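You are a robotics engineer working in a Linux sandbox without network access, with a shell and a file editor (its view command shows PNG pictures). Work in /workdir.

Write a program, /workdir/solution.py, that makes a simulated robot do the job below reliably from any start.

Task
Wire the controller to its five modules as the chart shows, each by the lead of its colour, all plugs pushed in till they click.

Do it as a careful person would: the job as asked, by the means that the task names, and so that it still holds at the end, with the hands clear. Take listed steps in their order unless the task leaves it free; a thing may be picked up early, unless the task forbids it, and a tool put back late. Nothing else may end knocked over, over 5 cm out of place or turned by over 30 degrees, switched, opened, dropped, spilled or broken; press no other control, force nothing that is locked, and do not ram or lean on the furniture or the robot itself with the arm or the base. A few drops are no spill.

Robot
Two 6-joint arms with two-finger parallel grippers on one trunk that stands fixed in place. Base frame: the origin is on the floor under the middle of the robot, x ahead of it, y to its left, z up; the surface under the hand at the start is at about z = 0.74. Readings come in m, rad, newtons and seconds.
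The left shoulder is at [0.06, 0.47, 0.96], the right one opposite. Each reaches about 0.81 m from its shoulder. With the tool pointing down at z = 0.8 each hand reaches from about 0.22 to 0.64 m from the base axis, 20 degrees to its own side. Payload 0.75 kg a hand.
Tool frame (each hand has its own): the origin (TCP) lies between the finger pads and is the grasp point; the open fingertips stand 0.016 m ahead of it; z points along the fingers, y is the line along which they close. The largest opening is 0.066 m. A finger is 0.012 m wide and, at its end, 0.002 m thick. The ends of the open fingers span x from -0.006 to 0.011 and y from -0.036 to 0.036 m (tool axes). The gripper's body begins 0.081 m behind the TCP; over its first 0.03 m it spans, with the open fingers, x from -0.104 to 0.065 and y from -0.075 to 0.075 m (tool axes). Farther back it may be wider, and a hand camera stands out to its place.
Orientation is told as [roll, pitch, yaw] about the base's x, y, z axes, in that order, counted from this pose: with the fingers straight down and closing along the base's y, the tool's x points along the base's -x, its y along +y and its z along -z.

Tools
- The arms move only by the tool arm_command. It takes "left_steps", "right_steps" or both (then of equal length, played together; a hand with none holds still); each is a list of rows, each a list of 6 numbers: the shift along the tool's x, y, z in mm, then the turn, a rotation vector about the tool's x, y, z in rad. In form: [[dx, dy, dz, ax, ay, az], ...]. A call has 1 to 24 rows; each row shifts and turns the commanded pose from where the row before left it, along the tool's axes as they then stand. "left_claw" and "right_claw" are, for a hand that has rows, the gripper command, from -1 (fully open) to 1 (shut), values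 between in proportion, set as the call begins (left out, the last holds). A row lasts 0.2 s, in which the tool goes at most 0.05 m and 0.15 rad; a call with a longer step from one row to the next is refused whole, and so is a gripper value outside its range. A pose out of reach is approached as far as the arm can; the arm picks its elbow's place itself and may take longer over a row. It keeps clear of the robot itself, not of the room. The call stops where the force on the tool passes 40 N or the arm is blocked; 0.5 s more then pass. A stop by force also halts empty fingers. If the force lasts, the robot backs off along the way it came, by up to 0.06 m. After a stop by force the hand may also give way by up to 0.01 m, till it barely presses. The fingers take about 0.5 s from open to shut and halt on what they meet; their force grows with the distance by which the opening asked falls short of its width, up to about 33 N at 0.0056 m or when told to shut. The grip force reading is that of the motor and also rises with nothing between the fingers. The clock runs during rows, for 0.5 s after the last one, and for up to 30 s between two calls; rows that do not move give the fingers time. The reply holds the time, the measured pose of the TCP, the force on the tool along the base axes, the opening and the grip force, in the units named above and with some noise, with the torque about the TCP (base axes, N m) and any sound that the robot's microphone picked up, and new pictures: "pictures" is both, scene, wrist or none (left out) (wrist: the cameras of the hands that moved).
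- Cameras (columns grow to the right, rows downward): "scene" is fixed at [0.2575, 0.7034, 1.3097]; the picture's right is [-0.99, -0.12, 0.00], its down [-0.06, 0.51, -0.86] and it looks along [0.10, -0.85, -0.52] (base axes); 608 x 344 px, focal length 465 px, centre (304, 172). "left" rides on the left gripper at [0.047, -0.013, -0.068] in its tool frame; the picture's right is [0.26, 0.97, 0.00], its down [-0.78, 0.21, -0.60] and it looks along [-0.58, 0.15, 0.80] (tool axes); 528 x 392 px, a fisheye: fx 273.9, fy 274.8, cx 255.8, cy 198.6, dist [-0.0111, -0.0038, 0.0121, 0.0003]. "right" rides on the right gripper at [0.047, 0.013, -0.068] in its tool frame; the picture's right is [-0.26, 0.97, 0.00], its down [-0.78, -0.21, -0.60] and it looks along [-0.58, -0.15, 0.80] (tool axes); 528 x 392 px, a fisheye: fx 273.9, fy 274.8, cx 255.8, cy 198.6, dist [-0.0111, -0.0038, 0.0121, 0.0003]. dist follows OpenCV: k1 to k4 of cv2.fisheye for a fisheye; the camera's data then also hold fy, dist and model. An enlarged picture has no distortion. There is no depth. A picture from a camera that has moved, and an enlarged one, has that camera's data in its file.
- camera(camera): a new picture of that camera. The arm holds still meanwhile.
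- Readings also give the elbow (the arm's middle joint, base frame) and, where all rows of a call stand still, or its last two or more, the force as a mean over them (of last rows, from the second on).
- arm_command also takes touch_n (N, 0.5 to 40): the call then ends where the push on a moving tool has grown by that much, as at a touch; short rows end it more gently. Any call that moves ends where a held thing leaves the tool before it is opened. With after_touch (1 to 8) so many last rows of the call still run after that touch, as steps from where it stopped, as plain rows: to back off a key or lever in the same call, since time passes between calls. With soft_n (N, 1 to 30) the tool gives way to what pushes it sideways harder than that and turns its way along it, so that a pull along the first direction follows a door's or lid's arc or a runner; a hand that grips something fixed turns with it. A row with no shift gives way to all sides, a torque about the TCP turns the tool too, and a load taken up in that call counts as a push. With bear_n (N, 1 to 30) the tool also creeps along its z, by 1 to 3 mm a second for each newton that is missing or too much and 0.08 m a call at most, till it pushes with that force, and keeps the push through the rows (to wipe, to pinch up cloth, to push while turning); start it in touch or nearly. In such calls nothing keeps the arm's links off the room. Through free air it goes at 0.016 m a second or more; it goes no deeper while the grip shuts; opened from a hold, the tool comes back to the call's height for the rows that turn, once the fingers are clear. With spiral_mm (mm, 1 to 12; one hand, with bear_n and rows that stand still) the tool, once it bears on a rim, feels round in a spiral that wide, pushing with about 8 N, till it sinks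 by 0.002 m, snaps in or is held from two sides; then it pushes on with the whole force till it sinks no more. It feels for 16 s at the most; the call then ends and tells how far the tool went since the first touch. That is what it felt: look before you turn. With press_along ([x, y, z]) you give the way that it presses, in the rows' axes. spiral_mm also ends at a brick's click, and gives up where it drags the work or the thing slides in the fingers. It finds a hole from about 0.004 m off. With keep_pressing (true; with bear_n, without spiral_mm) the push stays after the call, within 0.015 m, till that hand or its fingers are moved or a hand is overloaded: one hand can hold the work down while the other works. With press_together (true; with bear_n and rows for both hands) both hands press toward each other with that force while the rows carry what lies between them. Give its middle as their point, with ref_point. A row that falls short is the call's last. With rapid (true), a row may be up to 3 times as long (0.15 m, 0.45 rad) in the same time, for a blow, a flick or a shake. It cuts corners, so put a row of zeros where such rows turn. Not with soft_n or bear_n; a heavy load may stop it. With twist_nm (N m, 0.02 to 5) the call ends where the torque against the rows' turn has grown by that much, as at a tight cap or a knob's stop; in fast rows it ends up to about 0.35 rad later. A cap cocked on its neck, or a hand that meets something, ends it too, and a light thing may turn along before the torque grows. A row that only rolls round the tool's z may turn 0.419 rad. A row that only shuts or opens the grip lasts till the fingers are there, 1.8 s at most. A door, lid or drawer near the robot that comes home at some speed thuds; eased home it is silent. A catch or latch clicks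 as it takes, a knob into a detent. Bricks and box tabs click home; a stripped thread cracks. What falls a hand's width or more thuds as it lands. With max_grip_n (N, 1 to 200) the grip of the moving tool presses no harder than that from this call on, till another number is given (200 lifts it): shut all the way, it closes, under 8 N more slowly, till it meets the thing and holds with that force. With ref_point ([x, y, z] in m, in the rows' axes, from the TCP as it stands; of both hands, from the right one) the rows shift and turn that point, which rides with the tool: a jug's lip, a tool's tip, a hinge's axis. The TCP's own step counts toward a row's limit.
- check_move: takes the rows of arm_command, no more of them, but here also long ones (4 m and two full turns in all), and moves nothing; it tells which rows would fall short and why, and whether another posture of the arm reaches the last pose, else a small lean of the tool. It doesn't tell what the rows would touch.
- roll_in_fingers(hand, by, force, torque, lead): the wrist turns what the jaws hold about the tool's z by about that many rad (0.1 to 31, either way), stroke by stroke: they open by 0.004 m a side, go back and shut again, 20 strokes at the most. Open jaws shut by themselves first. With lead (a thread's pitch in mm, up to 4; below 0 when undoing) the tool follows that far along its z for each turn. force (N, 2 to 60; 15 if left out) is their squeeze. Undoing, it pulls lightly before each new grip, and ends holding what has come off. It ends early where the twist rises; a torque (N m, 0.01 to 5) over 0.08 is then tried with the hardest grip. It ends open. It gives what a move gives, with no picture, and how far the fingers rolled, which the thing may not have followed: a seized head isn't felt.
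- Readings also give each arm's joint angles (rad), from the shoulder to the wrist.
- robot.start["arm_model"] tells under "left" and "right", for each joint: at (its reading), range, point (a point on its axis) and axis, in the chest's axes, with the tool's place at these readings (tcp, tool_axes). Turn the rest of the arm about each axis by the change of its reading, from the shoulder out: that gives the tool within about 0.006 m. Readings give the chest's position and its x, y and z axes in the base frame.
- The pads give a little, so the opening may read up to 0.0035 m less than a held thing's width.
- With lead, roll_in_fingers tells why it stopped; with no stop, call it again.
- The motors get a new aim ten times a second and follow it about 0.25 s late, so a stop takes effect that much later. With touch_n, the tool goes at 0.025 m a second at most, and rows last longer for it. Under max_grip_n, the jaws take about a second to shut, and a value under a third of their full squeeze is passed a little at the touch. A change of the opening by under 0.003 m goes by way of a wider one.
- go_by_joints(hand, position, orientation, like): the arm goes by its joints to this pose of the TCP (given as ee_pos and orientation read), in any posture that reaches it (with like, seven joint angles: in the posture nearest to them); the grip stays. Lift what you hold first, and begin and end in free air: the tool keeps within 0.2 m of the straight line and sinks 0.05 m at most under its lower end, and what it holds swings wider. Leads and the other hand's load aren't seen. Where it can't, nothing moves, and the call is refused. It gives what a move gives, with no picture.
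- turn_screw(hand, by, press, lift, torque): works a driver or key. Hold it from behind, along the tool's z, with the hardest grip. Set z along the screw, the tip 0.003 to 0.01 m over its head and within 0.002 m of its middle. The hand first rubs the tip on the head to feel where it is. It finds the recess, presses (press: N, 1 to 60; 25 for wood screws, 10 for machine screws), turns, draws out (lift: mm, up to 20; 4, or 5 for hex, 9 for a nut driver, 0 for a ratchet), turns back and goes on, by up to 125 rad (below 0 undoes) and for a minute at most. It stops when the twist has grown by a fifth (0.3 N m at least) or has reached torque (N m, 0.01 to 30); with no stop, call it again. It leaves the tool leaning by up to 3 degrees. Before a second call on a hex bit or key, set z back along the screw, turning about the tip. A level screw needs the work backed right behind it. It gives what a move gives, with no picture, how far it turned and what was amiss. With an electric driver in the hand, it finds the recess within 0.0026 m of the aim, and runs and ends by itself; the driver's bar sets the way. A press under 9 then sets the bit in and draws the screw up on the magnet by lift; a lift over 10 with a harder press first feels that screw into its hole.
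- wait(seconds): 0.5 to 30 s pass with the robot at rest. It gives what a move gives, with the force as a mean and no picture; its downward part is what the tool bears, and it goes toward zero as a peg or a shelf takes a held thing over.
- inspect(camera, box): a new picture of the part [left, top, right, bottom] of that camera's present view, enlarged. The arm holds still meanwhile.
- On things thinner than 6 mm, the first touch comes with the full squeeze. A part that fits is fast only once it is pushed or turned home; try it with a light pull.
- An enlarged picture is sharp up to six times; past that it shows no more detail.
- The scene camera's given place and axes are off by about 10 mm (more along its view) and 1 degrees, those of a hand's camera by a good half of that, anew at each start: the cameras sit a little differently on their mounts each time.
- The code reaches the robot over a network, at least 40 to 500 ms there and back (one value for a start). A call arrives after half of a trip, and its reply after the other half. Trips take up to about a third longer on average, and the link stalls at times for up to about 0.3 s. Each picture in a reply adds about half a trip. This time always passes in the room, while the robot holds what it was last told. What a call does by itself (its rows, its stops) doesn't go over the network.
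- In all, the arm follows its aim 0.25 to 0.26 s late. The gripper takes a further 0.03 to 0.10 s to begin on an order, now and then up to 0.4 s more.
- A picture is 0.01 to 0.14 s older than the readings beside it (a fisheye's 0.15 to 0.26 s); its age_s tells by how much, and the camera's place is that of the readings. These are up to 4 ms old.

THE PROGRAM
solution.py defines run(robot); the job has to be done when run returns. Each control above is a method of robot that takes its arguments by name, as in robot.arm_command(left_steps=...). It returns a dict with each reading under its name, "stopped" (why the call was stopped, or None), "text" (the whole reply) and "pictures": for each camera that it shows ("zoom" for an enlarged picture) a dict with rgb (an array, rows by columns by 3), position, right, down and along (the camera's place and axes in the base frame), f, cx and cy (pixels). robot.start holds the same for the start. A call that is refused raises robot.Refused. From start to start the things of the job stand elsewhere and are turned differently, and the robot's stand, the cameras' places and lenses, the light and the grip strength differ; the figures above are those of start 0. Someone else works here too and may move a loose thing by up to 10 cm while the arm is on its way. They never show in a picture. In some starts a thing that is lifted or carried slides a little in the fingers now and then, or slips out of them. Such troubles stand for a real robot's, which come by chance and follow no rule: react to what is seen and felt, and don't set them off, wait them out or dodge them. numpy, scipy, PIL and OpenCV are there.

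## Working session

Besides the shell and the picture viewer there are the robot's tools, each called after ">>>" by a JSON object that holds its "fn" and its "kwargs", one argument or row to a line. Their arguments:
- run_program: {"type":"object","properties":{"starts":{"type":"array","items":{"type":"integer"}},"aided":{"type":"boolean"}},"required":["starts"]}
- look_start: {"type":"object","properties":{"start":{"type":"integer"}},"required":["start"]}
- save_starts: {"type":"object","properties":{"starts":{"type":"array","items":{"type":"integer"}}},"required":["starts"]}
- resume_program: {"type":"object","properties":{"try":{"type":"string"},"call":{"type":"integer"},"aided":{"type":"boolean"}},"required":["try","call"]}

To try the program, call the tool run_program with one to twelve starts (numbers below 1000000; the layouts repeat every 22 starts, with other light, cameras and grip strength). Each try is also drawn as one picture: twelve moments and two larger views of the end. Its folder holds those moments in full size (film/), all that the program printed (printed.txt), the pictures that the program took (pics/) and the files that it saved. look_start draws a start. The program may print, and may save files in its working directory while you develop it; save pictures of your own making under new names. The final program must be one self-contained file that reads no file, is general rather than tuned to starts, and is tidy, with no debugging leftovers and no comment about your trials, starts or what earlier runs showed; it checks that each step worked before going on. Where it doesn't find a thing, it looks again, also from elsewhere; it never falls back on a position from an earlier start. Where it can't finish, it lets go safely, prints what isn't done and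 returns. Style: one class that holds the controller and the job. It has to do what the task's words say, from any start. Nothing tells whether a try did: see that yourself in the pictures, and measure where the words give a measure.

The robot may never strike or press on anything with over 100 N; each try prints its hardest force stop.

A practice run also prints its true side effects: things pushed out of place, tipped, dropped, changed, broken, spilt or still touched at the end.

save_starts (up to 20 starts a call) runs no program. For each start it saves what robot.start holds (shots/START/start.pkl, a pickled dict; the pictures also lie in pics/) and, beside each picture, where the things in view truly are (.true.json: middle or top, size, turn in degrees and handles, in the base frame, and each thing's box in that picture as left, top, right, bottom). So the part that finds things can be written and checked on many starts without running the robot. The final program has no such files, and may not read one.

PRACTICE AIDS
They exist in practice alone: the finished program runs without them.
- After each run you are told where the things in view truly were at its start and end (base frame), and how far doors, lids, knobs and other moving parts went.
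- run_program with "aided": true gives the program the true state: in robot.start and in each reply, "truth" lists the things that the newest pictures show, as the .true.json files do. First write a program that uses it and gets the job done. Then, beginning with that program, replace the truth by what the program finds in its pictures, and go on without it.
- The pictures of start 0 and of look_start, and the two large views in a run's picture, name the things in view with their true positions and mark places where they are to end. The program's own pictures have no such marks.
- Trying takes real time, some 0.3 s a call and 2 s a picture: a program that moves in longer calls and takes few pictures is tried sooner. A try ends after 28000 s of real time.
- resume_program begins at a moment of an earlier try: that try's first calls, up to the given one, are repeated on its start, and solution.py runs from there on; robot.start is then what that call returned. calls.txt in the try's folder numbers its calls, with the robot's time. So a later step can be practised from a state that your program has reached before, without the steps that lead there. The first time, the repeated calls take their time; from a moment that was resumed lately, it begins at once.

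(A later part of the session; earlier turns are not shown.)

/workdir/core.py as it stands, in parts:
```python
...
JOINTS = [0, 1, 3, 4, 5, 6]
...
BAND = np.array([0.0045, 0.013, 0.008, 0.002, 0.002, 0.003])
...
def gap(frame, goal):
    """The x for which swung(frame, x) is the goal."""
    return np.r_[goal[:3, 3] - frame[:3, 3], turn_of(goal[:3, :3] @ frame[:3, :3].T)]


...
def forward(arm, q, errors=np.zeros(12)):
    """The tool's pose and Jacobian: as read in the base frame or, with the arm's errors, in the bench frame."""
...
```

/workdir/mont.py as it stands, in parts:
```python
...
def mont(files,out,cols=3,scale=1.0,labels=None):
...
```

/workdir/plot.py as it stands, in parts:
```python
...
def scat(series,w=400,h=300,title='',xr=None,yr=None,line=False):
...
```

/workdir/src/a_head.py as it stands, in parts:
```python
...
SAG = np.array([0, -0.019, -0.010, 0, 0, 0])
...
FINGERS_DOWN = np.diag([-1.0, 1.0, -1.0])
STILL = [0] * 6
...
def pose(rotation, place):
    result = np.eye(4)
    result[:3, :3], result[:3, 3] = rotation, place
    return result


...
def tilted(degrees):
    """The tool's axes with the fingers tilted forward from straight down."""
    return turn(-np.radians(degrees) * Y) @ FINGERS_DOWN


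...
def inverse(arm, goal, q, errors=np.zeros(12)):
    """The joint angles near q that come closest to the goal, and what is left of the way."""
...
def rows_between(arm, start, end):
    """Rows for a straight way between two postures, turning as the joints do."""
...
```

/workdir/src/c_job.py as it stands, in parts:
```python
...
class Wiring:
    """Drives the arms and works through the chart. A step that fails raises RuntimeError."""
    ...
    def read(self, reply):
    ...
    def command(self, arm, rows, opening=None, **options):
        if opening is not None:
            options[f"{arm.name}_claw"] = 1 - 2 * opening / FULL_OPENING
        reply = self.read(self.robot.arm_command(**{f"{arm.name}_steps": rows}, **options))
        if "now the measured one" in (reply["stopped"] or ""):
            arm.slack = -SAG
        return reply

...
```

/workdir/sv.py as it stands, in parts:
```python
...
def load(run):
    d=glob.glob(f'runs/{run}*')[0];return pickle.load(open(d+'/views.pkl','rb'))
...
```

View /workdir/tmp/m.png

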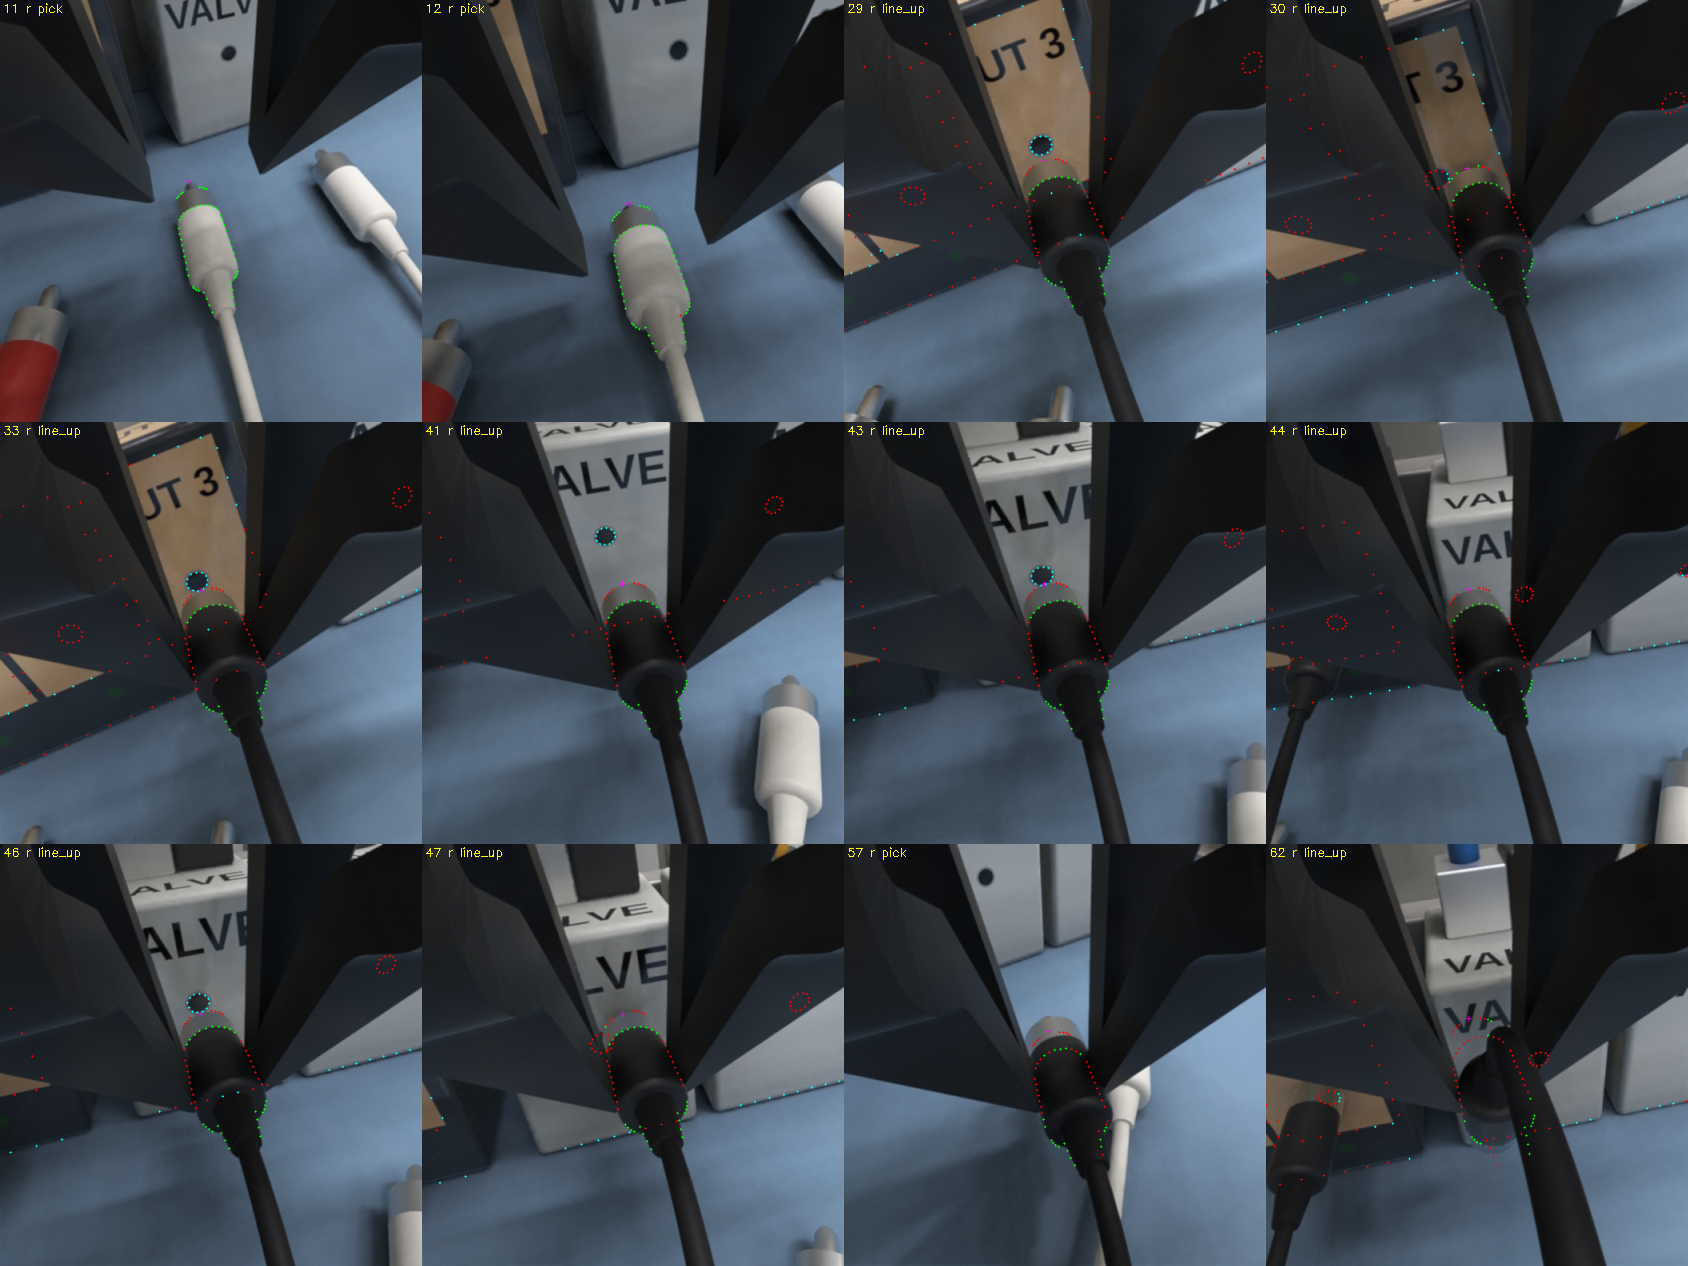

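```bash
cd /workdir && cat src/a_head.py src/b_vision.py src/c_job.py > solution.py && cat >> solution.py <<'E'

import pickle,time
def run(robot):
    job=Wiring(robot);D=[];rng=np.random.default_rng(1);t=time.time()
    log=open('log.txt','w')
    print(robot.check_move(left_steps=[[1,0,0,0,0,0]])['text'][:600],file=log)
    for arm in job.arms:
        r=job.read(robot.go_by_joints(hand=arm.name,position=[0.3,0.3*arm.side,1.0],orientation=[0,0,0]))
        print(r['text'][-300:],r['time_s'],r[arm.name+'_ee_pos'],file=log)
        arm.aim=inverse(arm,pose(FINGERS_DOWN,[0.3,0.3*arm.side,1.0]),arm.q)[0]
    def go(arm,aim,n=1):
        rows=rows_between(arm,arm.aim,aim)+[STILL]*n
        r=job.command(arm,rows);arm.aim=aim
        D.append((arm.name,aim,arm.q,r[arm.name+'_contact_force'],r[arm.name+'_torque'],r.get(arm.name+'_mean force'),len(rows),r['stopped']))
    for arm in job.arms:
        for x,y,z in ((0.48,0.06,0.81),(0.47,0.25,0.81),(0.32,0.1,0.82)):
            q=inverse(arm,pose(tilted(20),[x,y*arm.side,z]),arm.q)[0]+SAG
            go(arm,q)
            amp=np.array([0.012,0.028,0.02,0.012,0.012,0.012])
            for k in (0.5,0.75,1,0.5,0,-0.25,-0.5,-0.75,-1,1): go(arm,q+amp*k*np.array([1,-1,1,1,1,1]))
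            for k in range(5): go(arm,q+amp*rng.uniform(-1,1,6)*[1,0.7,1,1,1,1])
            go(arm,arm.aim,4)
        go(arm,inverse(arm,pose(FINGERS_DOWN,[0.3,0.35*arm.side,1.0]),arm.q)[0])
    pickle.dump((D,job.arms),open('d.pkl','wb'));print(round(time.time()-t),time.strftime('%H:%M:%S'))
E
```

```text
(no output)
```

>>> {"fn": "run_program", "kwargs": {
  "starts": [18,3,7,12]
}}

```text
start 18: the program ran to its end; ended at 126 s after 107 calls; force stops 0; side effects: none; picture: runs/014_start18/film.png
truly, at the start (base frame, m): green lead middle [0.303, 0.22, 0.743]; green plug middle [0.418, 0.209, 0.747], turned -109.0 degrees; green plug middle [0.4, 0.157, 0.747], turned -109.0 degrees; white lead middle [0.353, -0.033, 0.743]; white plug middle [0.467, -0.022, 0.747], turned -98.0 degrees; white plug middle [0.46, -0.075, 0.747], turned -98.0 degrees; black lead middle [0.282, -0.177, 0.743]; black plug middle [0.38, -0.118, 0.747], turned -72.0 degrees; black plug middle [0.397, -0.169, 0.747], turned -72.0 degrees; yellow lead middle [0.3, 0.345, 0.743]; yellow plug middle [0.414, 0.331, 0.747], turned -110.0 degrees; yellow plug middle [0.396, 0.28, 0.747], turned -110.0 degrees; red lead middle [0.355, 0.101, 0.743]; red plug middle [0.469, 0.085, 0.747], turned -112.0 degrees; red plug middle [0.449, 0.034, 0.747], turned -112.0 degrees; top cover middle [0.433, -0.305, 0.747], turned -90.0 degrees
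truly, at the end (base frame, m): green lead middle [0.303, 0.22, 0.743]; green plug middle [0.418, 0.209, 0.747], turned -109.0 degrees; green plug middle [0.4, 0.157, 0.747], turned -109.0 degrees; white lead middle [0.353, -0.033, 0.743]; white plug middle [0.467, -0.022, 0.747], turned -98.0 degrees; white plug middle [0.46, -0.075, 0.747], turned -98.0 degrees; black lead middle [0.282, -0.177, 0.743]; black plug middle [0.38, -0.118, 0.747], turned -72.0 degrees; black plug middle [0.397, -0.169, 0.747], turned -72.0 degrees; yellow lead middle [0.3, 0.345, 0.743]; yellow plug middle [0.414, 0.331, 0.747], turned -110.0 degrees; yellow plug middle [0.396, 0.28, 0.747], turned -110.0 degrees; red lead middle [0.355, 0.101, 0.743]; red plug middle [0.469, 0.085, 0.747], turned -112.0 degrees; red plug middle [0.449, 0.034, 0.747], turned -112.0 degrees; divider disc middle [0.348, -0.33, 0.747], turned -90.0 degrees
99 18:52:00

start 3: the program ran to its end; ended at 134 s after 107 calls; force stops 0; side effects: none; picture: runs/014_start3/film.png
truly, at the start (base frame, m): green lead middle [0.334, 0.046, 0.743]; green plug middle [0.44, 0.09, 0.747], turned -81.0 degrees; green plug middle [0.448, 0.036, 0.747], turned -81.0 degrees; white lead middle [0.325, -0.121, 0.744]; white plug middle [0.441, -0.104, 0.747], turned -95.0 degrees; white plug middle [0.431, -0.155, 0.747], turned -97.0 degrees; black lead middle [0.327, -0.196, 0.746]; black plug middle [0.435, -0.235, 0.747], turned -124.0 degrees; black plug middle [0.406, -0.279, 0.747], turned -125.0 degrees; yellow lead middle [0.275, 0.164, 0.743]; yellow plug middle [0.387, 0.189, 0.747], turned -91.0 degrees; yellow plug middle [0.386, 0.135, 0.747], turned -91.0 degrees; red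 lead middle [0.276, -0.042, 0.743]; red plug middle [0.383, -0.001, 0.747], turned -83.0 degrees; red plug middle [0.39, -0.055, 0.747], turned -83.0 degrees; divider disc middle [0.348, -0.43, 0.747], turned -90.0 degrees
truly, at the end (base frame, m): green lead middle [0.334, 0.046, 0.743]; green plug middle [0.44, 0.09, 0.747], turned -81.0 degrees; green plug middle [0.448, 0.036, 0.747], turned -81.0 degrees; white lead middle [0.325, -0.121, 0.744]; white plug middle [0.441, -0.104, 0.747], turned -95.0 degrees; white plug middle [0.431, -0.155, 0.747], turned -97.0 degrees; black lead middle [0.327, -0.196, 0.746]; black plug middle [0.435, -0.235, 0.747], turned -124.0 degrees; black plug middle [0.406, -0.279, 0.747], turned -125.0 degrees; yellow lead middle [0.275, 0.164, 0.743]; yellow plug middle [0.387, 0.189, 0.747], turned -91.0 degrees; yellow plug middle [0.386, 0.135, 0.747], turned -91.0 degrees; red lead middle [0.276, -0.042, 0.743]; red plug middle [0.383, -0.001, 0.747], turned -83.0 degrees; red plug middle [0.39, -0.055, 0.747], turned -83.0 degrees; divider disc middle [0.348, -0.43, 0.747], turned -90.0 degrees
102 18:52:06

start 7: the program ran to its end; ended at 122 s after 107 calls; force stops 0; side effects: none; picture: runs/014_start7/film.png
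truly, at the start (base frame, m): green lead middle [0.358, 0.079, 0.743]; green plug middle [0.455, 0.142, 0.747], turned -71.0 degrees; green plug middle [0.473, 0.091, 0.747], turned -71.0 degrees; white lead middle [0.353, -0.097, 0.743]; white plug middle [0.466, -0.071, 0.747], turned -88.0 degrees; white plug middle [0.463, -0.119, 0.747], turned -97.0 degrees; black lead middle [0.345, -0.156, 0.744]; black plug middle [0.455, -0.189, 0.747], turned -114.0 degrees; black plug middle [0.43, -0.231, 0.747], turned -120.0 degrees; yellow lead middle [0.296, 0.163, 0.743]; yellow plug middle [0.369, 0.252, 0.747], turned -53.0 degrees; yellow plug middle [0.401, 0.208, 0.747], turned -53.0 degrees; red lead middle [0.328, -0.008, 0.743]; red plug middle [0.441, 0.017, 0.747], turned -91.0 degrees; red plug middle [0.439, -0.037, 0.747], turned -91.0 degrees; top cover middle [0.433, -0.355, 0.747], turned -90.0 degrees
truly, at the end (base frame, m): green lead middle [0.358, 0.079, 0.743]; green plug middle [0.455, 0.142, 0.747], turned -71.0 degrees; green plug middle [0.473, 0.091, 0.747], turned -71.0 degrees; white lead middle [0.353, -0.097, 0.743]; white plug middle [0.466, -0.071, 0.747], turned -88.0 degrees; white plug middle [0.463, -0.119, 0.747], turned -97.0 degrees; black lead middle [0.345, -0.156, 0.744]; black plug middle [0.455, -0.189, 0.747], turned -114.0 degrees; black plug middle [0.43, -0.231, 0.747], turned -120.0 degrees; yellow lead middle [0.296, 0.163, 0.743]; yellow plug middle [0.369, 0.252, 0.747], turned -53.0 degrees; yellow plug middle [0.401, 0.208, 0.747], turned -53.0 degrees; red lead middle [0.328, -0.008, 0.743]; red plug middle [0.441, 0.017, 0.747], turned -91.0 degrees; red plug middle [0.439, -0.037, 0.747], turned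 -91.0 degrees; divider disc middle [0.348, -0.38, 0.747], turned -90.0 degrees
96 18:51:59

start 12: the program ran to its end; ended at 154 s after 107 calls; force stops 0; side effects: none; picture: runs/014_start12/film.png
truly, at the start (base frame, m): green lead middle [0.28, 0.081, 0.743]; green plug middle [0.394, 0.097, 0.747], turned -96.0 degrees; green plug middle [0.388, 0.043, 0.747], turned -96.0 degrees; white lead middle [0.277, -0.102, 0.745]; white plug middle [0.389, -0.125, 0.747], turned -114.0 degrees; white plug middle [0.366, -0.174, 0.747], turned -115.0 degrees; black lead middle [0.355, -0.323, 0.743]; black plug middle [0.443, -0.249, 0.747], turned -64.0 degrees; black plug middle [0.467, -0.298, 0.747], turned -64.0 degrees; yellow lead middle [0.304, 0.231, 0.743]; yellow plug middle [0.412, 0.189, 0.747], turned -125.0 degrees; yellow plug middle [0.38, 0.145, 0.747], turned -125.0 degrees; red lead middle [0.357, -0.078, 0.743]; red plug middle [0.459, -0.026, 0.747], turned -76.0 degrees; red plug middle [0.472, -0.078, 0.747], turned -76.0 degrees; divider disc middle [0.348, -0.43, 0.747], turned -90.0 degrees
truly, at the end (base frame, m): green lead middle [0.28, 0.081, 0.743]; green plug middle [0.394, 0.097, 0.747], turned -96.0 degrees; green plug middle [0.388, 0.043, 0.747], turned -96.0 degrees; white lead middle [0.277, -0.102, 0.745]; white plug middle [0.389, -0.125, 0.747], turned -114.0 degrees; white plug middle [0.366, -0.174, 0.747], turned -115.0 degrees; black lead middle [0.355, -0.323, 0.743]; black plug middle [0.443, -0.249, 0.747], turned -64.0 degrees; black plug middle [0.467, -0.298, 0.747], turned -64.0 degrees; yellow lead middle [0.304, 0.231, 0.743]; yellow plug middle [0.412, 0.189, 0.747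], turned -125.0 degrees; yellow plug middle [0.38, 0.145, 0.747], turned -125.0 degrees; red lead middle [0.357, -0.078, 0.743]; red plug middle [0.459, -0.026, 0.747], turned -76.0 degrees; red plug middle [0.472, -0.078, 0.747], turned -76.0 degrees; divider disc middle [0.348, -0.43, 0.747], turned -90.0 degrees
115 18:52:19
```

```bash
cd /workdir; cat runs/014_start18/log.txt
```

```text
every row is in reach
-1.1, -2.1, -1.0]
right_torque: [0.08, -0.04, 0.02]
right_opening: 0.066
right_gripper_force: 0.1
right_joint angles: [0.925, 0.379, 0.0, 1.178, 0.0, 1.607, 0.922]
right_elbow: [0.16, -0.3369, 1.217]
chest position: [-0.0, -0.0, 0.9601]
chest axes: [[1.0, 0.0, 0.0], [0.0, 1.0, 0.0], [0.0, 0.0, 1.0]] 1.5 [0.2991, 0.2987, 0.9941]
.3, 3.7, 1.7]
right_torque: [-0.05, 0.04, -0.04]
right_opening: 0.066
right_gripper_force: 0.1
right_joint angles: [0.621, -0.171, 0.0, 1.984, 0.0, 1.349, 0.62]
right_elbow: [0.0658, -0.4661, 1.2659]
chest position: [-0.0, -0.0, 0.9601]
chest axes: [[1.0, 0.0, 0.0], [0.0, 1.0, 0.0], [0.0, 0.0, 1.0]] 3.2 [0.2993, -0.2985, 0.9943]
```

```bash
cd /workdir && cat > t21.py <<'E'
import pickle,numpy as np,plot,mont
from core import *
np.set_printoptions(precision=1,suppress=True,linewidth=170)
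ims=[]
for s in (18,3):
  D,arms=pickle.load(open(f'runs/014_start{s}/d.pkl','rb'))
  for arm in arms:
    d=[x for x in D if x[0]==arm.name]
    aim=np.array([x[1] for x in d]);q=np.array([x[2] for x in d])
    for j in range(6):
        ims.append(plot.scat([((aim[k*17:k*17+17,j]-aim[k*17,j])*1000,(aim[k*17:k*17+17,j]-q[k*17:k*17+17,j])*1000) for k in range(3)],300,260,f'{s}{arm.name[0]} j{j}',line=True))
mont.mont(ims,'tmp/m.png',6)
for s in (18,3,7,12):
  D,arms=pickle.load(open(f'runs/014_start{s}/d.pkl','rb'))
  for arm in arms:
    d=[x for x in D if x[0]==arm.name]
    for k in range(3):
        e=d[k*17:k*17+17]
        off=np.array([x[1]-x[2] for x in e]);tau=np.array([forward(arm,x[2])[1].T@np.r_[x[3],x[4]] for x in e])
        K=np.array([np.polyfit(off[:,j],tau[:,j],1) for j in range(6)])
        print(s,arm.name[0],k,'mid',(off.max(0)+off.min(0))*500,'band',(off.max(0)-off.min(0))*500,'K',-K[:,0],'zero',-K[:,1]/K[:,0]*1000)
E
python3 t21.py
```

```text
18 l 0 mid [ -0.9 -23.2 -10.7  -2.4  -4.2  -1.6] band [ 6.3 17.5 10.5  5.7  9.   8.5] K [  1.6  -6.  181.4  29.5  67.5  10.8] zero [-60.8 -64.7  -9.   -2.2   4.8  -1. ]
18 l 1 mid [ -0.3 -17.4  -9.1   4.9   1.7  -2.6] band [ 8.3 13.9  7.8 11.   4.8 13.9] K [ 12.4  30.7 207.3   7.  129.2   0.9] zero [  3.6  -8.3  -9.6   5.3   1.2 -13. ]
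18 l 2 mid [  0.9 -20.7  -6.7  -4.3   1.3   3.3] band [ 7.  15.1  8.6  5.7  4.7  7.9] K [ -3.3  21.6 201.7  47.4 178.   10. ] zero [11.6 -8.  -6.1 -3.4  0.1  3. ]
18 r 0 mid [  1.1 -19.9 -18.5  -0.7   1.   -1.7] band [ 7.4 17.5 15.2  7.   8.2  8.1] K [-16.6  12.1 131.9   9.8  -8.9   6.8] zero [  0.5  16.4 -11.2   8.6 -46.1  -1.2]
18 r 1 mid [ -0.5 -18.7  -6.6  -2.5   2.5  -1.7] band [ 7.6 13.2  8.7  7.4  8.3 13.6] K [ -4.1  46.5 180.1  14.6  80.2   3.3] zero [  4.6 -13.9  -7.4   0.4  -0.4   1.5]
18 r 2 mid [ -0.7 -17.2 -10.9  -3.3  -1.6   0.4] band [ 8.  13.6 11.8  6.   6.8  6.9] K [ 16.5  42.6 127.3  34.1  93.2   7.8] zero [ -2.  -10.2  -4.9  -0.1   2.8   1.6]
3 l 0 mid [ -0.7 -24.5  -9.5  -2.4   1.7   0.2] band [ 7.3 17.2 11.1  5.2  8.   8. ] K [ -6.9 -27.8 249.2  31.4 160.3   8.6] zero [  5.3 -31.   -8.9  -1.6   1.4  -0.8]
3 l 1 mid [ -0.2 -19.5  -8.1   0.   -1.   -1.5] band [ 6.6 13.7 10.3  8.9  6.2  9.8] K [-14.4  21.6 195.6  11.  115.6   2.5] zero [ 0.2 -7.7 -8.6  4.   0.8  8.5]
3 l 2 mid [  0.5 -18.2 -10.7   0.1   1.7  -3.1] band [ 6.9 13.3 10.3  8.1  5.8  8.6] K [  3.9  14.6 165.9  32.   24.6  10.1] zero [-12.9   3.   -8.    2.    9.4  -1.6]
3 r 0 mid [ -0.3 -23.8  -6.6  -3.7  -3.    1.4] band [ 6.6 17.6 13.2  6.3  7.9 10.3] K [ -2.2   3.2 121.5  23.6  11.5   6.4] zero [27.2 58.7 -5.8 -2.5 18.5  1.7]
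3 r 1 mid [ -1.7 -20.   -6.7  -0.3  -1.   -5.8] band [ 5.6 13.   7.8  7.8  4.8  7.4] K [ 15.1  45.5 204.7  30.5 151.7   4. ] zero [  0.2 -16.7  -6.9   1.3  -1.2  -0.1]
3 r 2 mid [  0.1 -18.8  -6.7  -3.2  -0.5   1.3] band [ 6.3 12.5  8.1  8.3  8.7  5.2] K [ -5.8  38.3 157.6  15.6  85.8   7.5] zero [ 19.2 -12.1  -4.2  -1.2   1.8   0.9]
7 l 0 mid [ -1.7 -23.8 -11.2  -2.8  -3.3  -1.1] band [ 6.9 16.5 12.1  6.4  6.8  6.5] K [-10.3   2.5 169.3  15.  161.4  14.5] zero [11.9 98.9 -6.9  0.5 -0.  -0. ]
7 l 1 mid [ -1.  -19.4  -8.9   0.2  -0.9  -0.9] band [ 5.8 14.1 11.3  7.7  4.1 11.1] K [ -9.6  14.8 183.8   4.6  26.2   4.4] zero [-16.4  -2.3  -9.3   9.8  -2.2   5.6]
7 l 2 mid [  2.1 -17.6  -9.8  -4.1   1.8   0.3] band [ 6.7 13.5  9.2  7.5  7.  10. ] K [-34.1  16.5 184.8  38.5 150.6  12.8] zero [ 2.3 -1.6 -7.5 -1.3  1.6  0.8]
7 r 0 mid [  0.6 -21.5 -15.4  -1.3   2.4  -0.5] band [ 8.6 16.4  9.   6.6  5.8  9.2] K [-27.3  29.5 172.9  20.8 179.7   8.7] zero [  2.3  -5.  -11.7   1.7   3.9   0.2]
7 r 1 mid [  2.1 -20.2  -6.9  -5.6  -0.9   5.3] band [ 8.1 14.2  8.9  8.3  6.3  8.1] K [  3.9  36.4 206.8  20.4  77.1   6.3] zero [20.5 -9.4 -6.2 -4.  -2.2  5.5]
7 r 2 mid [  0.8 -17.5  -7.8  -5.4  -2.2   2.9] band [ 7.7 13.4  7.9  7.1  5.   7.8] K [-32.6  35.6 227.2  34.2 177.5   8.2] zero [  3.6 -11.4  -5.7  -2.8  -0.4   3.5]
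12 l 0 mid [ -1.5 -26.4  -4.4  -2.8  -1.2   1.7] band [ 6.7 16.4 12.   8.1  7.4  9.2] K [  6.1  -0.1 114.3  10.1 173.1  10.4] zero [  -1.5 -457.4   -5.4   -1.5   -2.5    0.5]
12 l 1 mid [ -1.5 -18.  -11.3   0.2  -2.   -4.8] band [ 8.7 14.9 11.2  5.5  6.3 11.2] K [ 15.   33.7 125.4  -3.3  24.2   5.7] zero [  5.1  -8.7  -8.1 -13.1   1.1  -3.3]
12 l 2 mid [ -0.8 -17.8 -11.3  -2.1   1.1  -3.6] band [ 6.4 13.   8.   8.2  5.9  7.4] K [-15.5  20.9 199.4  22.1 127.9  10.8] zero [ 4.9 -0.4 -9.8  0.9  1.9 -1.5]
12 r 0 mid [  0.4 -24.4  -9.2  -2.9  -2.7   1.9] band [ 7.9 19.2 20.4  6.8 10.9  6.2] K [ 10.5   1.1 132.3  10.8 -62.3  12.7] zero [ -6.4 244.3  -4.1   5.3 -11.6   2.2]
12 r 1 mid [ -1.4 -19.1  -8.6   0.7  -1.1  -1.8] band [ 6.7 13.2 10.6  7.6  7.3 11.1] K [ 11.3  50.9 197.   18.8  72.3   8.5] zero [  0.3 -13.7  -8.2   3.3   0.9  -2.8]
12 r 2 mid [ -0.2 -17.9  -7.6  -2.6  -2.5   0.8] band [ 6.9 12.8 10.7  7.5 10.3  8.9] K [-25.1  30.  177.7  19.1  49.7   2.1] zero [ 5.7 -5.7 -6.9 -1.1  5.   2.5]
```

View /workdir/tmp/m.png

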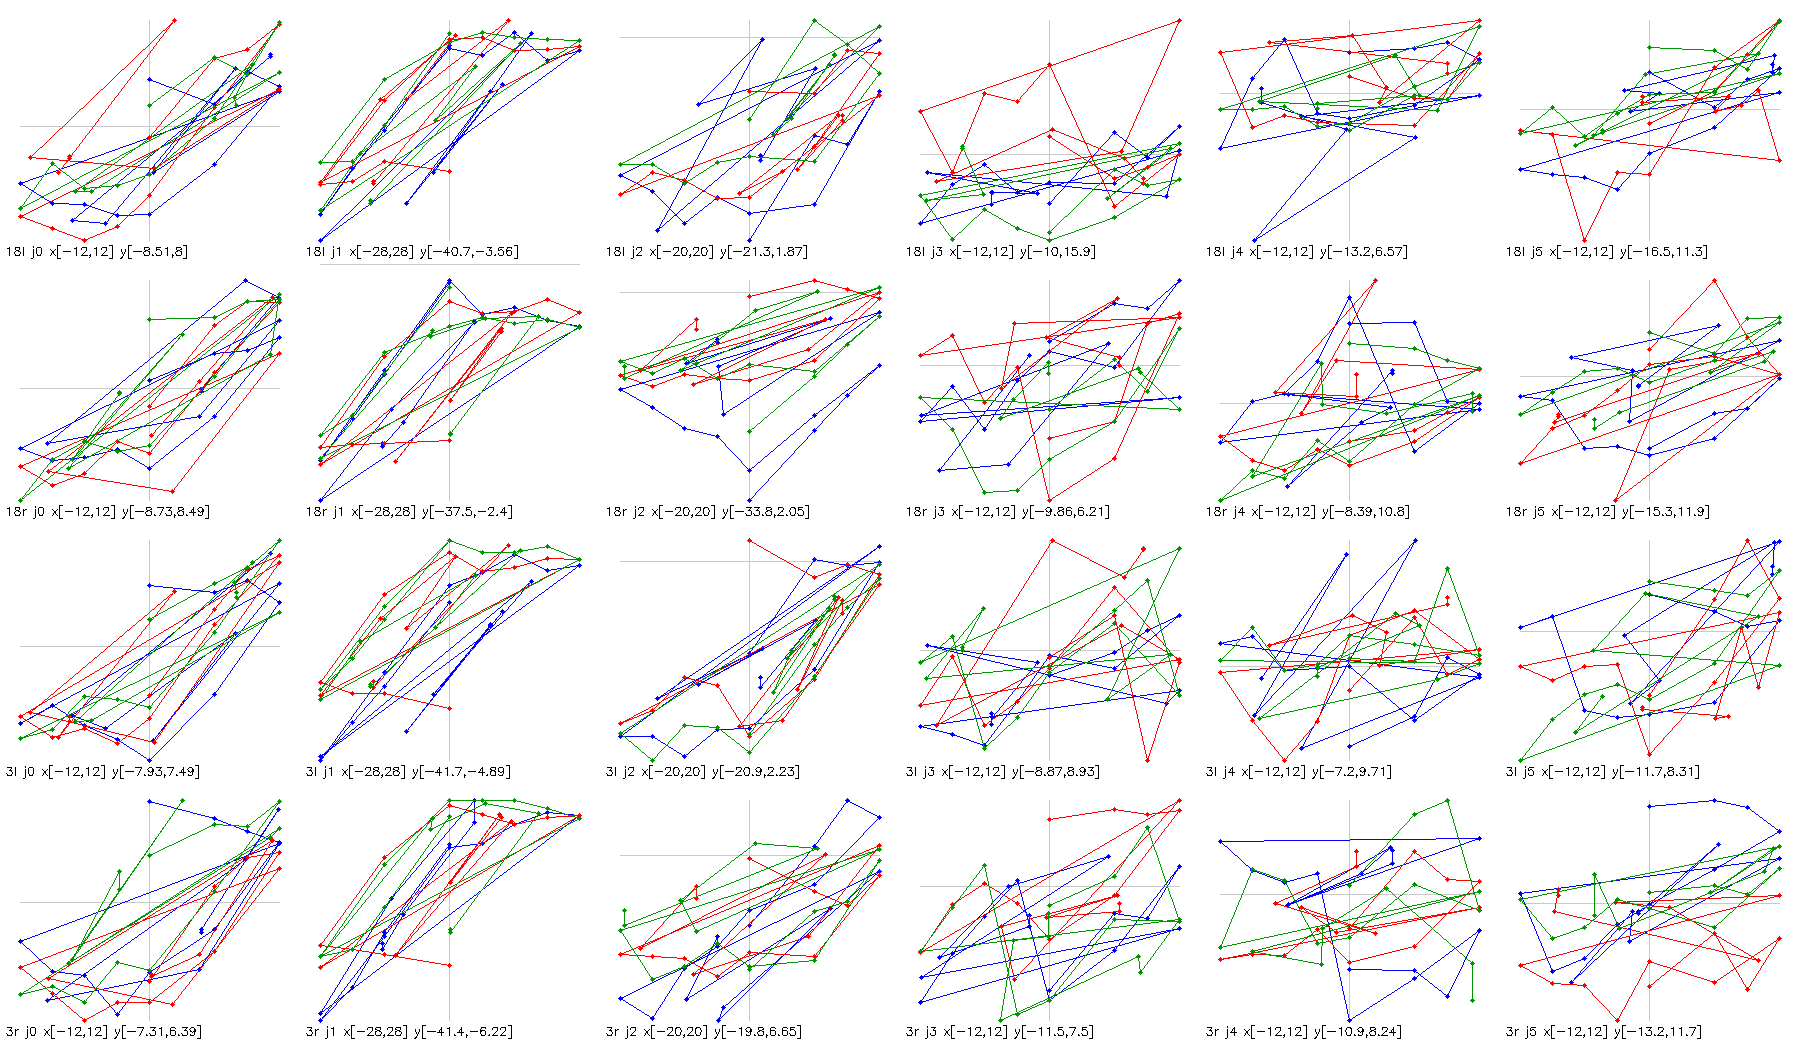

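```bash
cd /workdir && cat > t22.py <<'E'
import pickle,numpy as np
from core import *
from scipy.optimize import least_squares
np.set_printoptions(precision=1,suppress=True,linewidth=170)
R=[]
for s in (18,3,7,12):
  D,arms=pickle.load(open(f'runs/014_start{s}/d.pkl','rb'))
  for arm in arms:
    d=[x for x in D if x[0]==arm.name]
    for k in range(3):
        e=d[k*17:k*17+17]
        print(s,arm.name[0],k,'still drift',gap(forward(arm,e[-2][2])[0],forward(arm,e[-1][2])[0])*1000,(e[-1][2]-e[-2][2])*1000) if s==18 else 0
        for a,b in zip(e,e[1:]): R.append((k,a[1],a[2],b[1],b[2],forward(arm,a[2])[1],s,arm.name,b[3],b[4]))
for k in range(3):
    r=[x for x in R if x[0]==k]
    a0,q0,a1,q1,J=(np.array([x[i] for x in r]) for i in range(1,6))
    def pred(p): return np.clip(q0,a1-p[:6]-p[6:12],a1-p[:6]+p[6:12])
    f=least_squares(lambda p:(pred(p)-q1).ravel(),np.r_[SAG,BAND]);e=pred(f.x)-q1
    print(k,'sag',f.x[:6]*1000,'band',f.x[6:]*1000,'rms',e.std(0)*1000,'cart',np.einsum('nij,nj->ni',J,e).std(0)*1000)
    print(np.corrcoef(e.T).round(1))
    # with leak
    def pred2(p):
        u=a1-p[:6]-q0; u0=a0-p[:6]-q0
        return np.clip(q0+(a1-a0)*p[12:18],a1-p[:6]-p[6:12],a1-p[:6]+p[6:12])
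    f=least_squares(lambda p:(pred2(p)-q1).ravel(),np.r_[SAG,BAND,[0.1]*6]);e=pred2(f.x)-q1
    print('  leak',f.x[:6]*1000,f.x[6:12]*1000,f.x[12:]*100,'rms',e.std(0)*1000,'cart',np.einsum('nij,nj->ni',J,e).std(0)*1000)
for x in R[:16]: print((x[3]-x[4])*1000,x[8],np.array(x[9])*100,(x[5].T@np.r_[x[8],x[9]]).round(2)*10)
E
python3 t22.py
```

```text
18 l 0 still drift [ 0.1 -0.4  0.1 -1.9  0.  -0.7] [-0.1  0.1 -0.5  1.4 -1.3 -1.1]
18 l 1 still drift [ 0.1 -0.   0.3  0.  -0.   0. ] [-0.1 -0.5 -0.5  0.6  0.9 -0.8]
18 l 2 still drift [-0.  -0.   0.2  0.  -0.   0. ] [ 0.  -0.4 -0.1  0.2  0.5 -0.3]
18 r 0 still drift [-0.1  0.   0.2  0.   0.  -0. ] [ 0.1 -0.6  0.4  0.   0.2  0.1]
18 r 1 still drift [-0.3  0.  -0.2  0.9  0.   0.3] [-0.  -0.4  1.7  0.6 -1.9 -0.3]
18 r 2 still drift [ 0.2  0.3  0.4 -0.  -0.  -0. ] [-0.1  0.1 -1.8  0.8  1.6 -1.2]
0 sag [ -0.5 -24.8  -9.   -2.4  -0.8   0.2] band [ 5.  15.3  8.2  2.8  2.7  5.4] rms [1.5 1.7 3.9 2.8 3.9 2.8] cart [0.7 0.8 0.9 2.8 2.7 2.5]
[[ 1.  -0.   0.1 -0.5  0.   0.5]
 [-0.   1.  -0.6  0.1  0.5 -0.2]
 [ 0.1 -0.6  1.  -0.3 -0.7  0.3]
 [-0.5  0.1 -0.3  1.   0.3 -0.4]
 [ 0.   0.5 -0.7  0.3  1.  -0.2]
 [ 0.5 -0.2  0.3 -0.4 -0.2  1. ]]
  leak [ -0.5 -24.8  -8.9  -2.5  -1.    0.2] [ 5.  15.3  8.3  2.9  2.7  5.3] [-1.  -0.2  7.5 18.9 24.   6.1] rms [1.5 1.7 3.9 2.8 3.8 2.8] cart [0.8 0.8 0.9 2.8 2.8 2.6]
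1 sag [ -0.2 -18.7  -8.5  -0.2  -0.2  -1.3] band [ 5.5 11.5  6.4  2.4  2.1  6.8] rms [1.7 1.4 2.5 4.7 3.2 4.8] cart [0.8 0.7 0.6 2.5 2.8 3.6]
[[ 1.   0.1  0.2 -0.4  0.   0.5]
 [ 0.1  1.  -0.5 -0.   0.3  0. ]
 [ 0.2 -0.5  1.  -0.3 -0.6  0.3]
 [-0.4 -0.  -0.3  1.   0.4 -0.6]
 [ 0.   0.3 -0.6  0.4  1.  -0.2]
 [ 0.5  0.   0.3 -0.6 -0.2  1. ]]
  leak [ -0.2 -18.7  -8.5  -0.2  -0.3  -1.2] [ 5.5 11.5  6.3  2.4  2.3  7.4] [-2.2 -1.1 -4.8 20.8 36.6 42.4] rms [1.7 1.4 2.5 4.7 3.1 4.6] cart [0.8 0.7 0.6 2.5 2.8 3.7]
2 sag [  0.3 -18.9  -7.5  -2.6  -0.3   0.1] band [ 5.3 11.4  6.3  3.1  1.9  4.4] rms [1.2 1.5 2.6 3.3 3.3 3.2] cart [0.5 0.6 0.7 2.6 2.2 2.9]
[[ 1.   0.3  0.  -0.4 -0.   0.5]
 [ 0.3  1.  -0.4 -0.   0.2  0. ]
 [ 0.  -0.4  1.  -0.4 -0.7  0.5]
 [-0.4 -0.  -0.4  1.   0.3 -0.5]
 [-0.   0.2 -0.7  0.3  1.  -0.3]
 [ 0.5  0.   0.5 -0.5 -0.3  1. ]]
  leak [  0.3 -18.9  -7.6  -2.6  -0.3   0.1] [ 5.3 11.4  6.4  3.1  2.   4.4] [-0.6 -0.4 13.5  1.6 12.7  4.2] rms [1.2 1.5 2.5 3.3 3.3 3.2] cart [0.5 0.6 0.7 2.6 2.2 2.9]
[  1.7 -22.2 -10.3   2.6   4.    0.3] [2.4, -1.8, -1.2] [ 5. -3. -7.] [-1.5  2.9 -4.9 -1.8 -5.  -0.8]
[  4.1 -28.7 -11.2  -0.3   4.6   3.7] [2.5, -2.4, -1.0] [-2. -4. -4.] [ 0.1  0.3 -7.7 -1.1 -6.7 -0.3]
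[  3.  -36.5  -5.7   3.4   3.    5.2] [5.0, -5.6, -2.7] [  2.  -4. -13.] [  4.    4.4 -14.5  -1.4 -14.   -1.3]
[ -2.8 -21.3 -17.6  -3.4  -1.1  -2.3] [-2.5, 2.0, -0.2] [6. 4. 5.] [ 1.5  6.6 11.   1.8  6.8  0.3]
[ -6.6  -8.3 -18.4  -3.3  -2.3  -5.6] [-5.7, 6.5, 1.1] [4. 9. 4.] [-3.8  7.4 23.9  2.  17.2  0.2]
[ -6.6  -9.6 -16.8  -4.5  -1.8 -10.1] [-5.5, 5.6, 1.3] [4. 7. 7.] [-1.3  4.7 20.4  2.4 15.3  0.5]
[ -5.8  -5.7 -19.5  -1.2   4.8  -8.6] [-4.2, 4.1, 1.4] [-11.  -2.   7.] [-0.6 -0.4 12.3  2.1  9.8  1. ]
[ -5.7 -10.4 -16.2  -3.4   1.3  -8.2] [-5.5, 5.8, 1.5] [-9.  0.  7.] [-2.5  2.5 18.7  2.3 14.2  1. ]
[ -4.2  -8.8 -14.5  -8.1  -5.   -7.5] [-5.6, 4.6, 1.6] [ 3.  4. 10.] [ 2.5  2.1 17.1  3.1 13.5  0.8]
[  2.7 -40.7  -0.3   0.5  -0.3   2.1] [6.5, -7.1, -2.6] [ 3. -6. -7.] [  4.3   0.2 -21.2  -2.  -17.8  -0.8]
[ -3.4  -5.8 -20.3  -4.9  -2.1  -0.3] [-5.3, 5.7, 1.2] [7. 1. 7.] [-2.4  5.4 20.7  1.5 15.4  0.4]
[  4.4 -29.2  -0.2  -2.   -4.    2. ] [3.7, -3.1, -1.7] [-9. -2. -7.] [-1.7  1.9 -9.9 -1.3 -9.3 -0.4]
[ -7.2 -14.5  -7.   -4.5 -13.2   2.4] [-4.8, 5.2, 0.7] [ 7.  1. 11.] [-3.2  7.2 19.9  1.6 14.3  0.8]
[ -7.  -34.5  -3.3  -4.4  -3.3   6.8] [4.0, -4.4, -1.8] [ 5. -4. -4.] [  2.3   1.7 -12.1  -1.4 -10.7  -0.6]
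[  5.3 -15.6 -12.9  -4.5  -0.9   4.6] [-1.3, 2.0, 0.8] [ 9. -1. -4.] [-2.7 -0.4  5.4 -1.2  5.  -0.7]
[  5.4 -15.6 -12.4  -5.9   0.4   5.7] [0.5, 0.4, 0.8] [10.  2. -6.] [-3.1 -3.8 -1.7 -2.1  0.7 -0.9]
```

```bash
cd /workdir && cat > t23.py <<'E'
import pickle,numpy as np
from core import *
from scipy.optimize import least_squares
np.set_printoptions(precision=2,suppress=True,linewidth=170)
R=[]
for s in (18,3,7,12):
  D,arms=pickle.load(open(f'runs/014_start{s}/d.pkl','rb'))
  for arm in arms:
    d=[x for x in D if x[0]==arm.name]
    for k in range(3):
        for b in d[k*17:k*17+17]: R.append((k,b[1]-b[2],forward(arm,b[2])[1],np.array(b[3]),np.array(b[4])))
for k in range(3):
    r=[x for x in R if x[0]==k]
    off,J,F,T=(np.array([x[i] for x in r]) for i in range(1,5))
    for n in (3,6):
        P=np.array([np.linalg.pinv(j[:3,:n].T) for j in J])
        f=least_squares(lambda p:(np.einsum('nij,nj->ni',P,p[:n]*off[:,:n]-p[n:])+F).ravel(),np.r_[[80]*n,[0]*n])
        print(k,n,f.x[:n],f.x[n:]/f.x[:n]*1000,f.fun.std(),F.std())
    P=np.array([np.linalg.inv(j.T)[:3] for j in J]);n=6
    f=least_squares(lambda p:(np.einsum('nij,nj->ni',P,p[:n]*off[:,:n]-p[n:])+F).ravel(),np.r_[[80]*n,[0]*n])
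    print(k,'inv',f.x[:n],f.x[n:]/f.x[:n]*1000,f.fun.std(),F.std())
D,arms=pickle.load(open(f'runs/014_start18/d.pkl','rb'));a=arms[0]
q=np.array([0.737, 0.75, 0.0, 1.368, -0.29, 0.789, 0.948])[JOINTS]
print(gap(forward(a,q)[0],pose(Rotation.from_euler('xyz',[-0.026, -0.325, 0.035]).as_matrix()@FINGERS_DOWN,[0.4971, 0.1282, 0.7931]))*1000)
import glob
for f in sorted(glob.glob('shots/*/start.pkl'))[:10]:
    s=pickle.load(open(f,'rb'));j=Wiring(Record(start=s))
    for a in j.arms:
        p=s['pictures'][a.name];cam=pose(np.c_[p['right'],p['down'],p['along']],p['position']);q=np.array(s[a.name+'_joint angles'])[JOINTS]
        print((a.q-q)*1000,gap(forward(a,q)[0],forward(a,a.q)[0])*1000,(a.at-q)*1000)
E
python3 t23.py
```

```text
0 3 [12.44 98.89 54.3 ] [ -4.34 -17.35  -1.84] 2.1292573779810935 3.7954304915017003
0 6 [     8.2      89.55    259.24    139.4     180.4  -64905.55] [1121.59  435.82 -333.22  -77.24  578.97  -13.71] 1.4586422991837813 3.7954304915017003
0 inv [  31.84   95.12   34.22 -130.02  -88.91    0.05] [    5.38  -164.42  -405.43    21.59   141.08 49653.9 ] 1.3632331528709174 3.7954304915017003
1 3 [ 14.58  66.6  122.09] [  3.   -14.62  -7.73] 1.1482076239536496 2.841141192067069
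1 6 [   8.82   69.58  173.35  105.89  123.93 2913.05] [-284.02  -46.3    18.05   59.17  -73.79 -138.49] 1.019825736354837 2.841141192067069
1 inv [ 32.09  95.31  71.39 -28.31 -40.84   4.79] [ -52.86  -90.54 -107.11 -135.04  172.99  824.42] 0.8961415286642256 2.841141192067069
2 3 [ 11.82  72.7  100.88] [ -5.7  -12.66  -4.72] 1.3259480862478845 2.6660029157900698
2 6 [    -0.29     62.6     175.8     138.05    172.94 -27455.86] [19106.61  -114.42    50.39    69.57  -110.19    13.79] 1.1074523012896444 2.6660029157900698
2 inv [ 37.08 100.09  60.19 -45.21 -39.32   0.25] [ -322.94    -1.15    18.93  -227.23  -112.99 44722.57] 0.977702948761332 2.6660029157900698
[-0.23  0.35 -0.65  1.56  0.71  0.15]
[ 0.54  1.48 -1.27 -1.4   0.77 -0.4 ] [ 0.16 -0.17 -0.23  1.54 -0.7  -0.76] [ 0.41  0.68 -0.17 -0.95  0.07 -0.66]
[ 0.45 -0.16 -1.06 -0.74 -0.06 -0.33] [ 0.09  0.21  0.39  0.58 -1.36  0.79] [ 0.02 -0.67 -0.6   0.35  0.03  0.14]
[ 0.79 -1.39  0.56  0.81 -0.58 -1.03] [-0.21 -0.43  0.37 -1.08 -1.23 -1.81] [ 1.19 -0.8  -0.2   0.52  0.36 -0.95]
[ 0.33  0.87  0.68  1.32  0.33 -0.27] [-0.4   0.13 -0.61 -1.03  2.03  0.85] [1.06 0.63 0.72 0.   0.41 0.3 ]
[-0.33  0.76 -2.16  0.48  1.77 -0.27] [ 0.13 -0.08  0.3  -0.    0.61  0.08] [ 0.68  0.28 -0.77 -0.7   0.38 -0.11]
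[ 0.68  1.16 -1.64 -0.31  0.66 -0.37] [ 0.1   0.36  0.03 -0.35 -0.06  1.07] [ 0.56 -0.16  0.77 -0.95 -0.42  0.05]
[ 0.03  1.13 -0.63  0.39 -0.32  0.17] [ 0.12 -0.28 -0.26 -0.1   0.41  0.13] [-0.37  0.87 -0.61 -0.17  0.37 -0.68]
[-0.64 -0.21  0.16  1.46 -0.74 -1.8 ] [0.07 0.08 0.05 1.54 0.71 0.99] [-0.12 -0.13 -0.31  0.87 -0.98 -0.65]
[ 0.77 -0.25  0.64  0.13 -1.38 -0.13] [-0.21 -0.31 -0.08 -0.86 -0.51 -0.88] [ 0.43  0.06  0.19  0.17 -0.71 -1.28]
[ 2.01 -1.01  0.37 -0.55 -0.38  1.18] [-0.57  0.34  0.27  0.41 -1.1   0.79] [ 1.05 -0.92  0.58  0.52 -1.16  0.21]
[ 0.57  1.27 -1.2  -0.37  1.55  0.65] [-0.12 -0.11 -0.17  1.6   0.49  0.13] [ 0.1   0.47 -0.09  0.35  0.6   0.74]
[ 0.34 -0.84 -0.68 -2.78  0.22  1.54] [ 0.38 -0.16  0.59 -0.64 -3.02 -0.89] [-0.42 -0.67 -0.96 -1.13 -0.14  0.12]
[ 0.9  -0.9  -0.18  0.77 -1.36  0.3 ] [-0.28 -0.45  0.4  -2.36 -0.98 -0.75] [ 0.68 -0.93 -0.13  0.17 -0.97 -0.11]
[ 0.49 -1.45  2.15  0.23 -2.97  1.62] [-0.17  0.28  0.09  1.98 -1.13 -1.13] [-0.52 -0.14 -0.41  0.87 -1.    0.28]
[-0.36  0.04  0.69 -1.12  0.13  0.67] [ 0.07  0.39 -0.22  1.42  0.11  1.05] [-0.47 -0.61  0.89 -0.35  0.46  0.56]
[-0.85  0.23  0.95  1.07  0.34 -1.84] [ 0.03 -0.33 -0.4  -0.61  1.78  0.97] [-0.5   0.32  0.47  0.87  0.71 -1.  ]
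[-0.74 -0.2  -0.07  0.74 -0.52  0.35] [ 0.12  0.11  0.1  -0.9  -0.61  1.01] [ 0.05 -0.82  0.04  0.95 -0.38 -0.13]
[-0.79 -0.79  0.09 -0.06  0.26  0.63] [ 0.32 -0.31  0.4   0.33 -0.31 -1.43] [-0.77 -0.94  0.37 -0.25  1.12  0.81]
[ 0.08  0.32 -1.43  0.42  0.79 -0.73] [-0.02 -0.17  0.27 -0.51  0.16 -0.83] [ 0.26 -0.02 -0.9   0.7   0.08 -0.15]
[-0.59 -0.68  0.73 -0.77  0.15  0.42] [ 0.09 -0.45  0.07 -0.71 -0.37 -0.93] [-0.47  0.11 -0.04 -0.6   0.21  0.34]
```

```bash
cd /workdir && python3 sv.py 013 7-10,20-23,34-37 4 0.9
```

```text
(no output)
```

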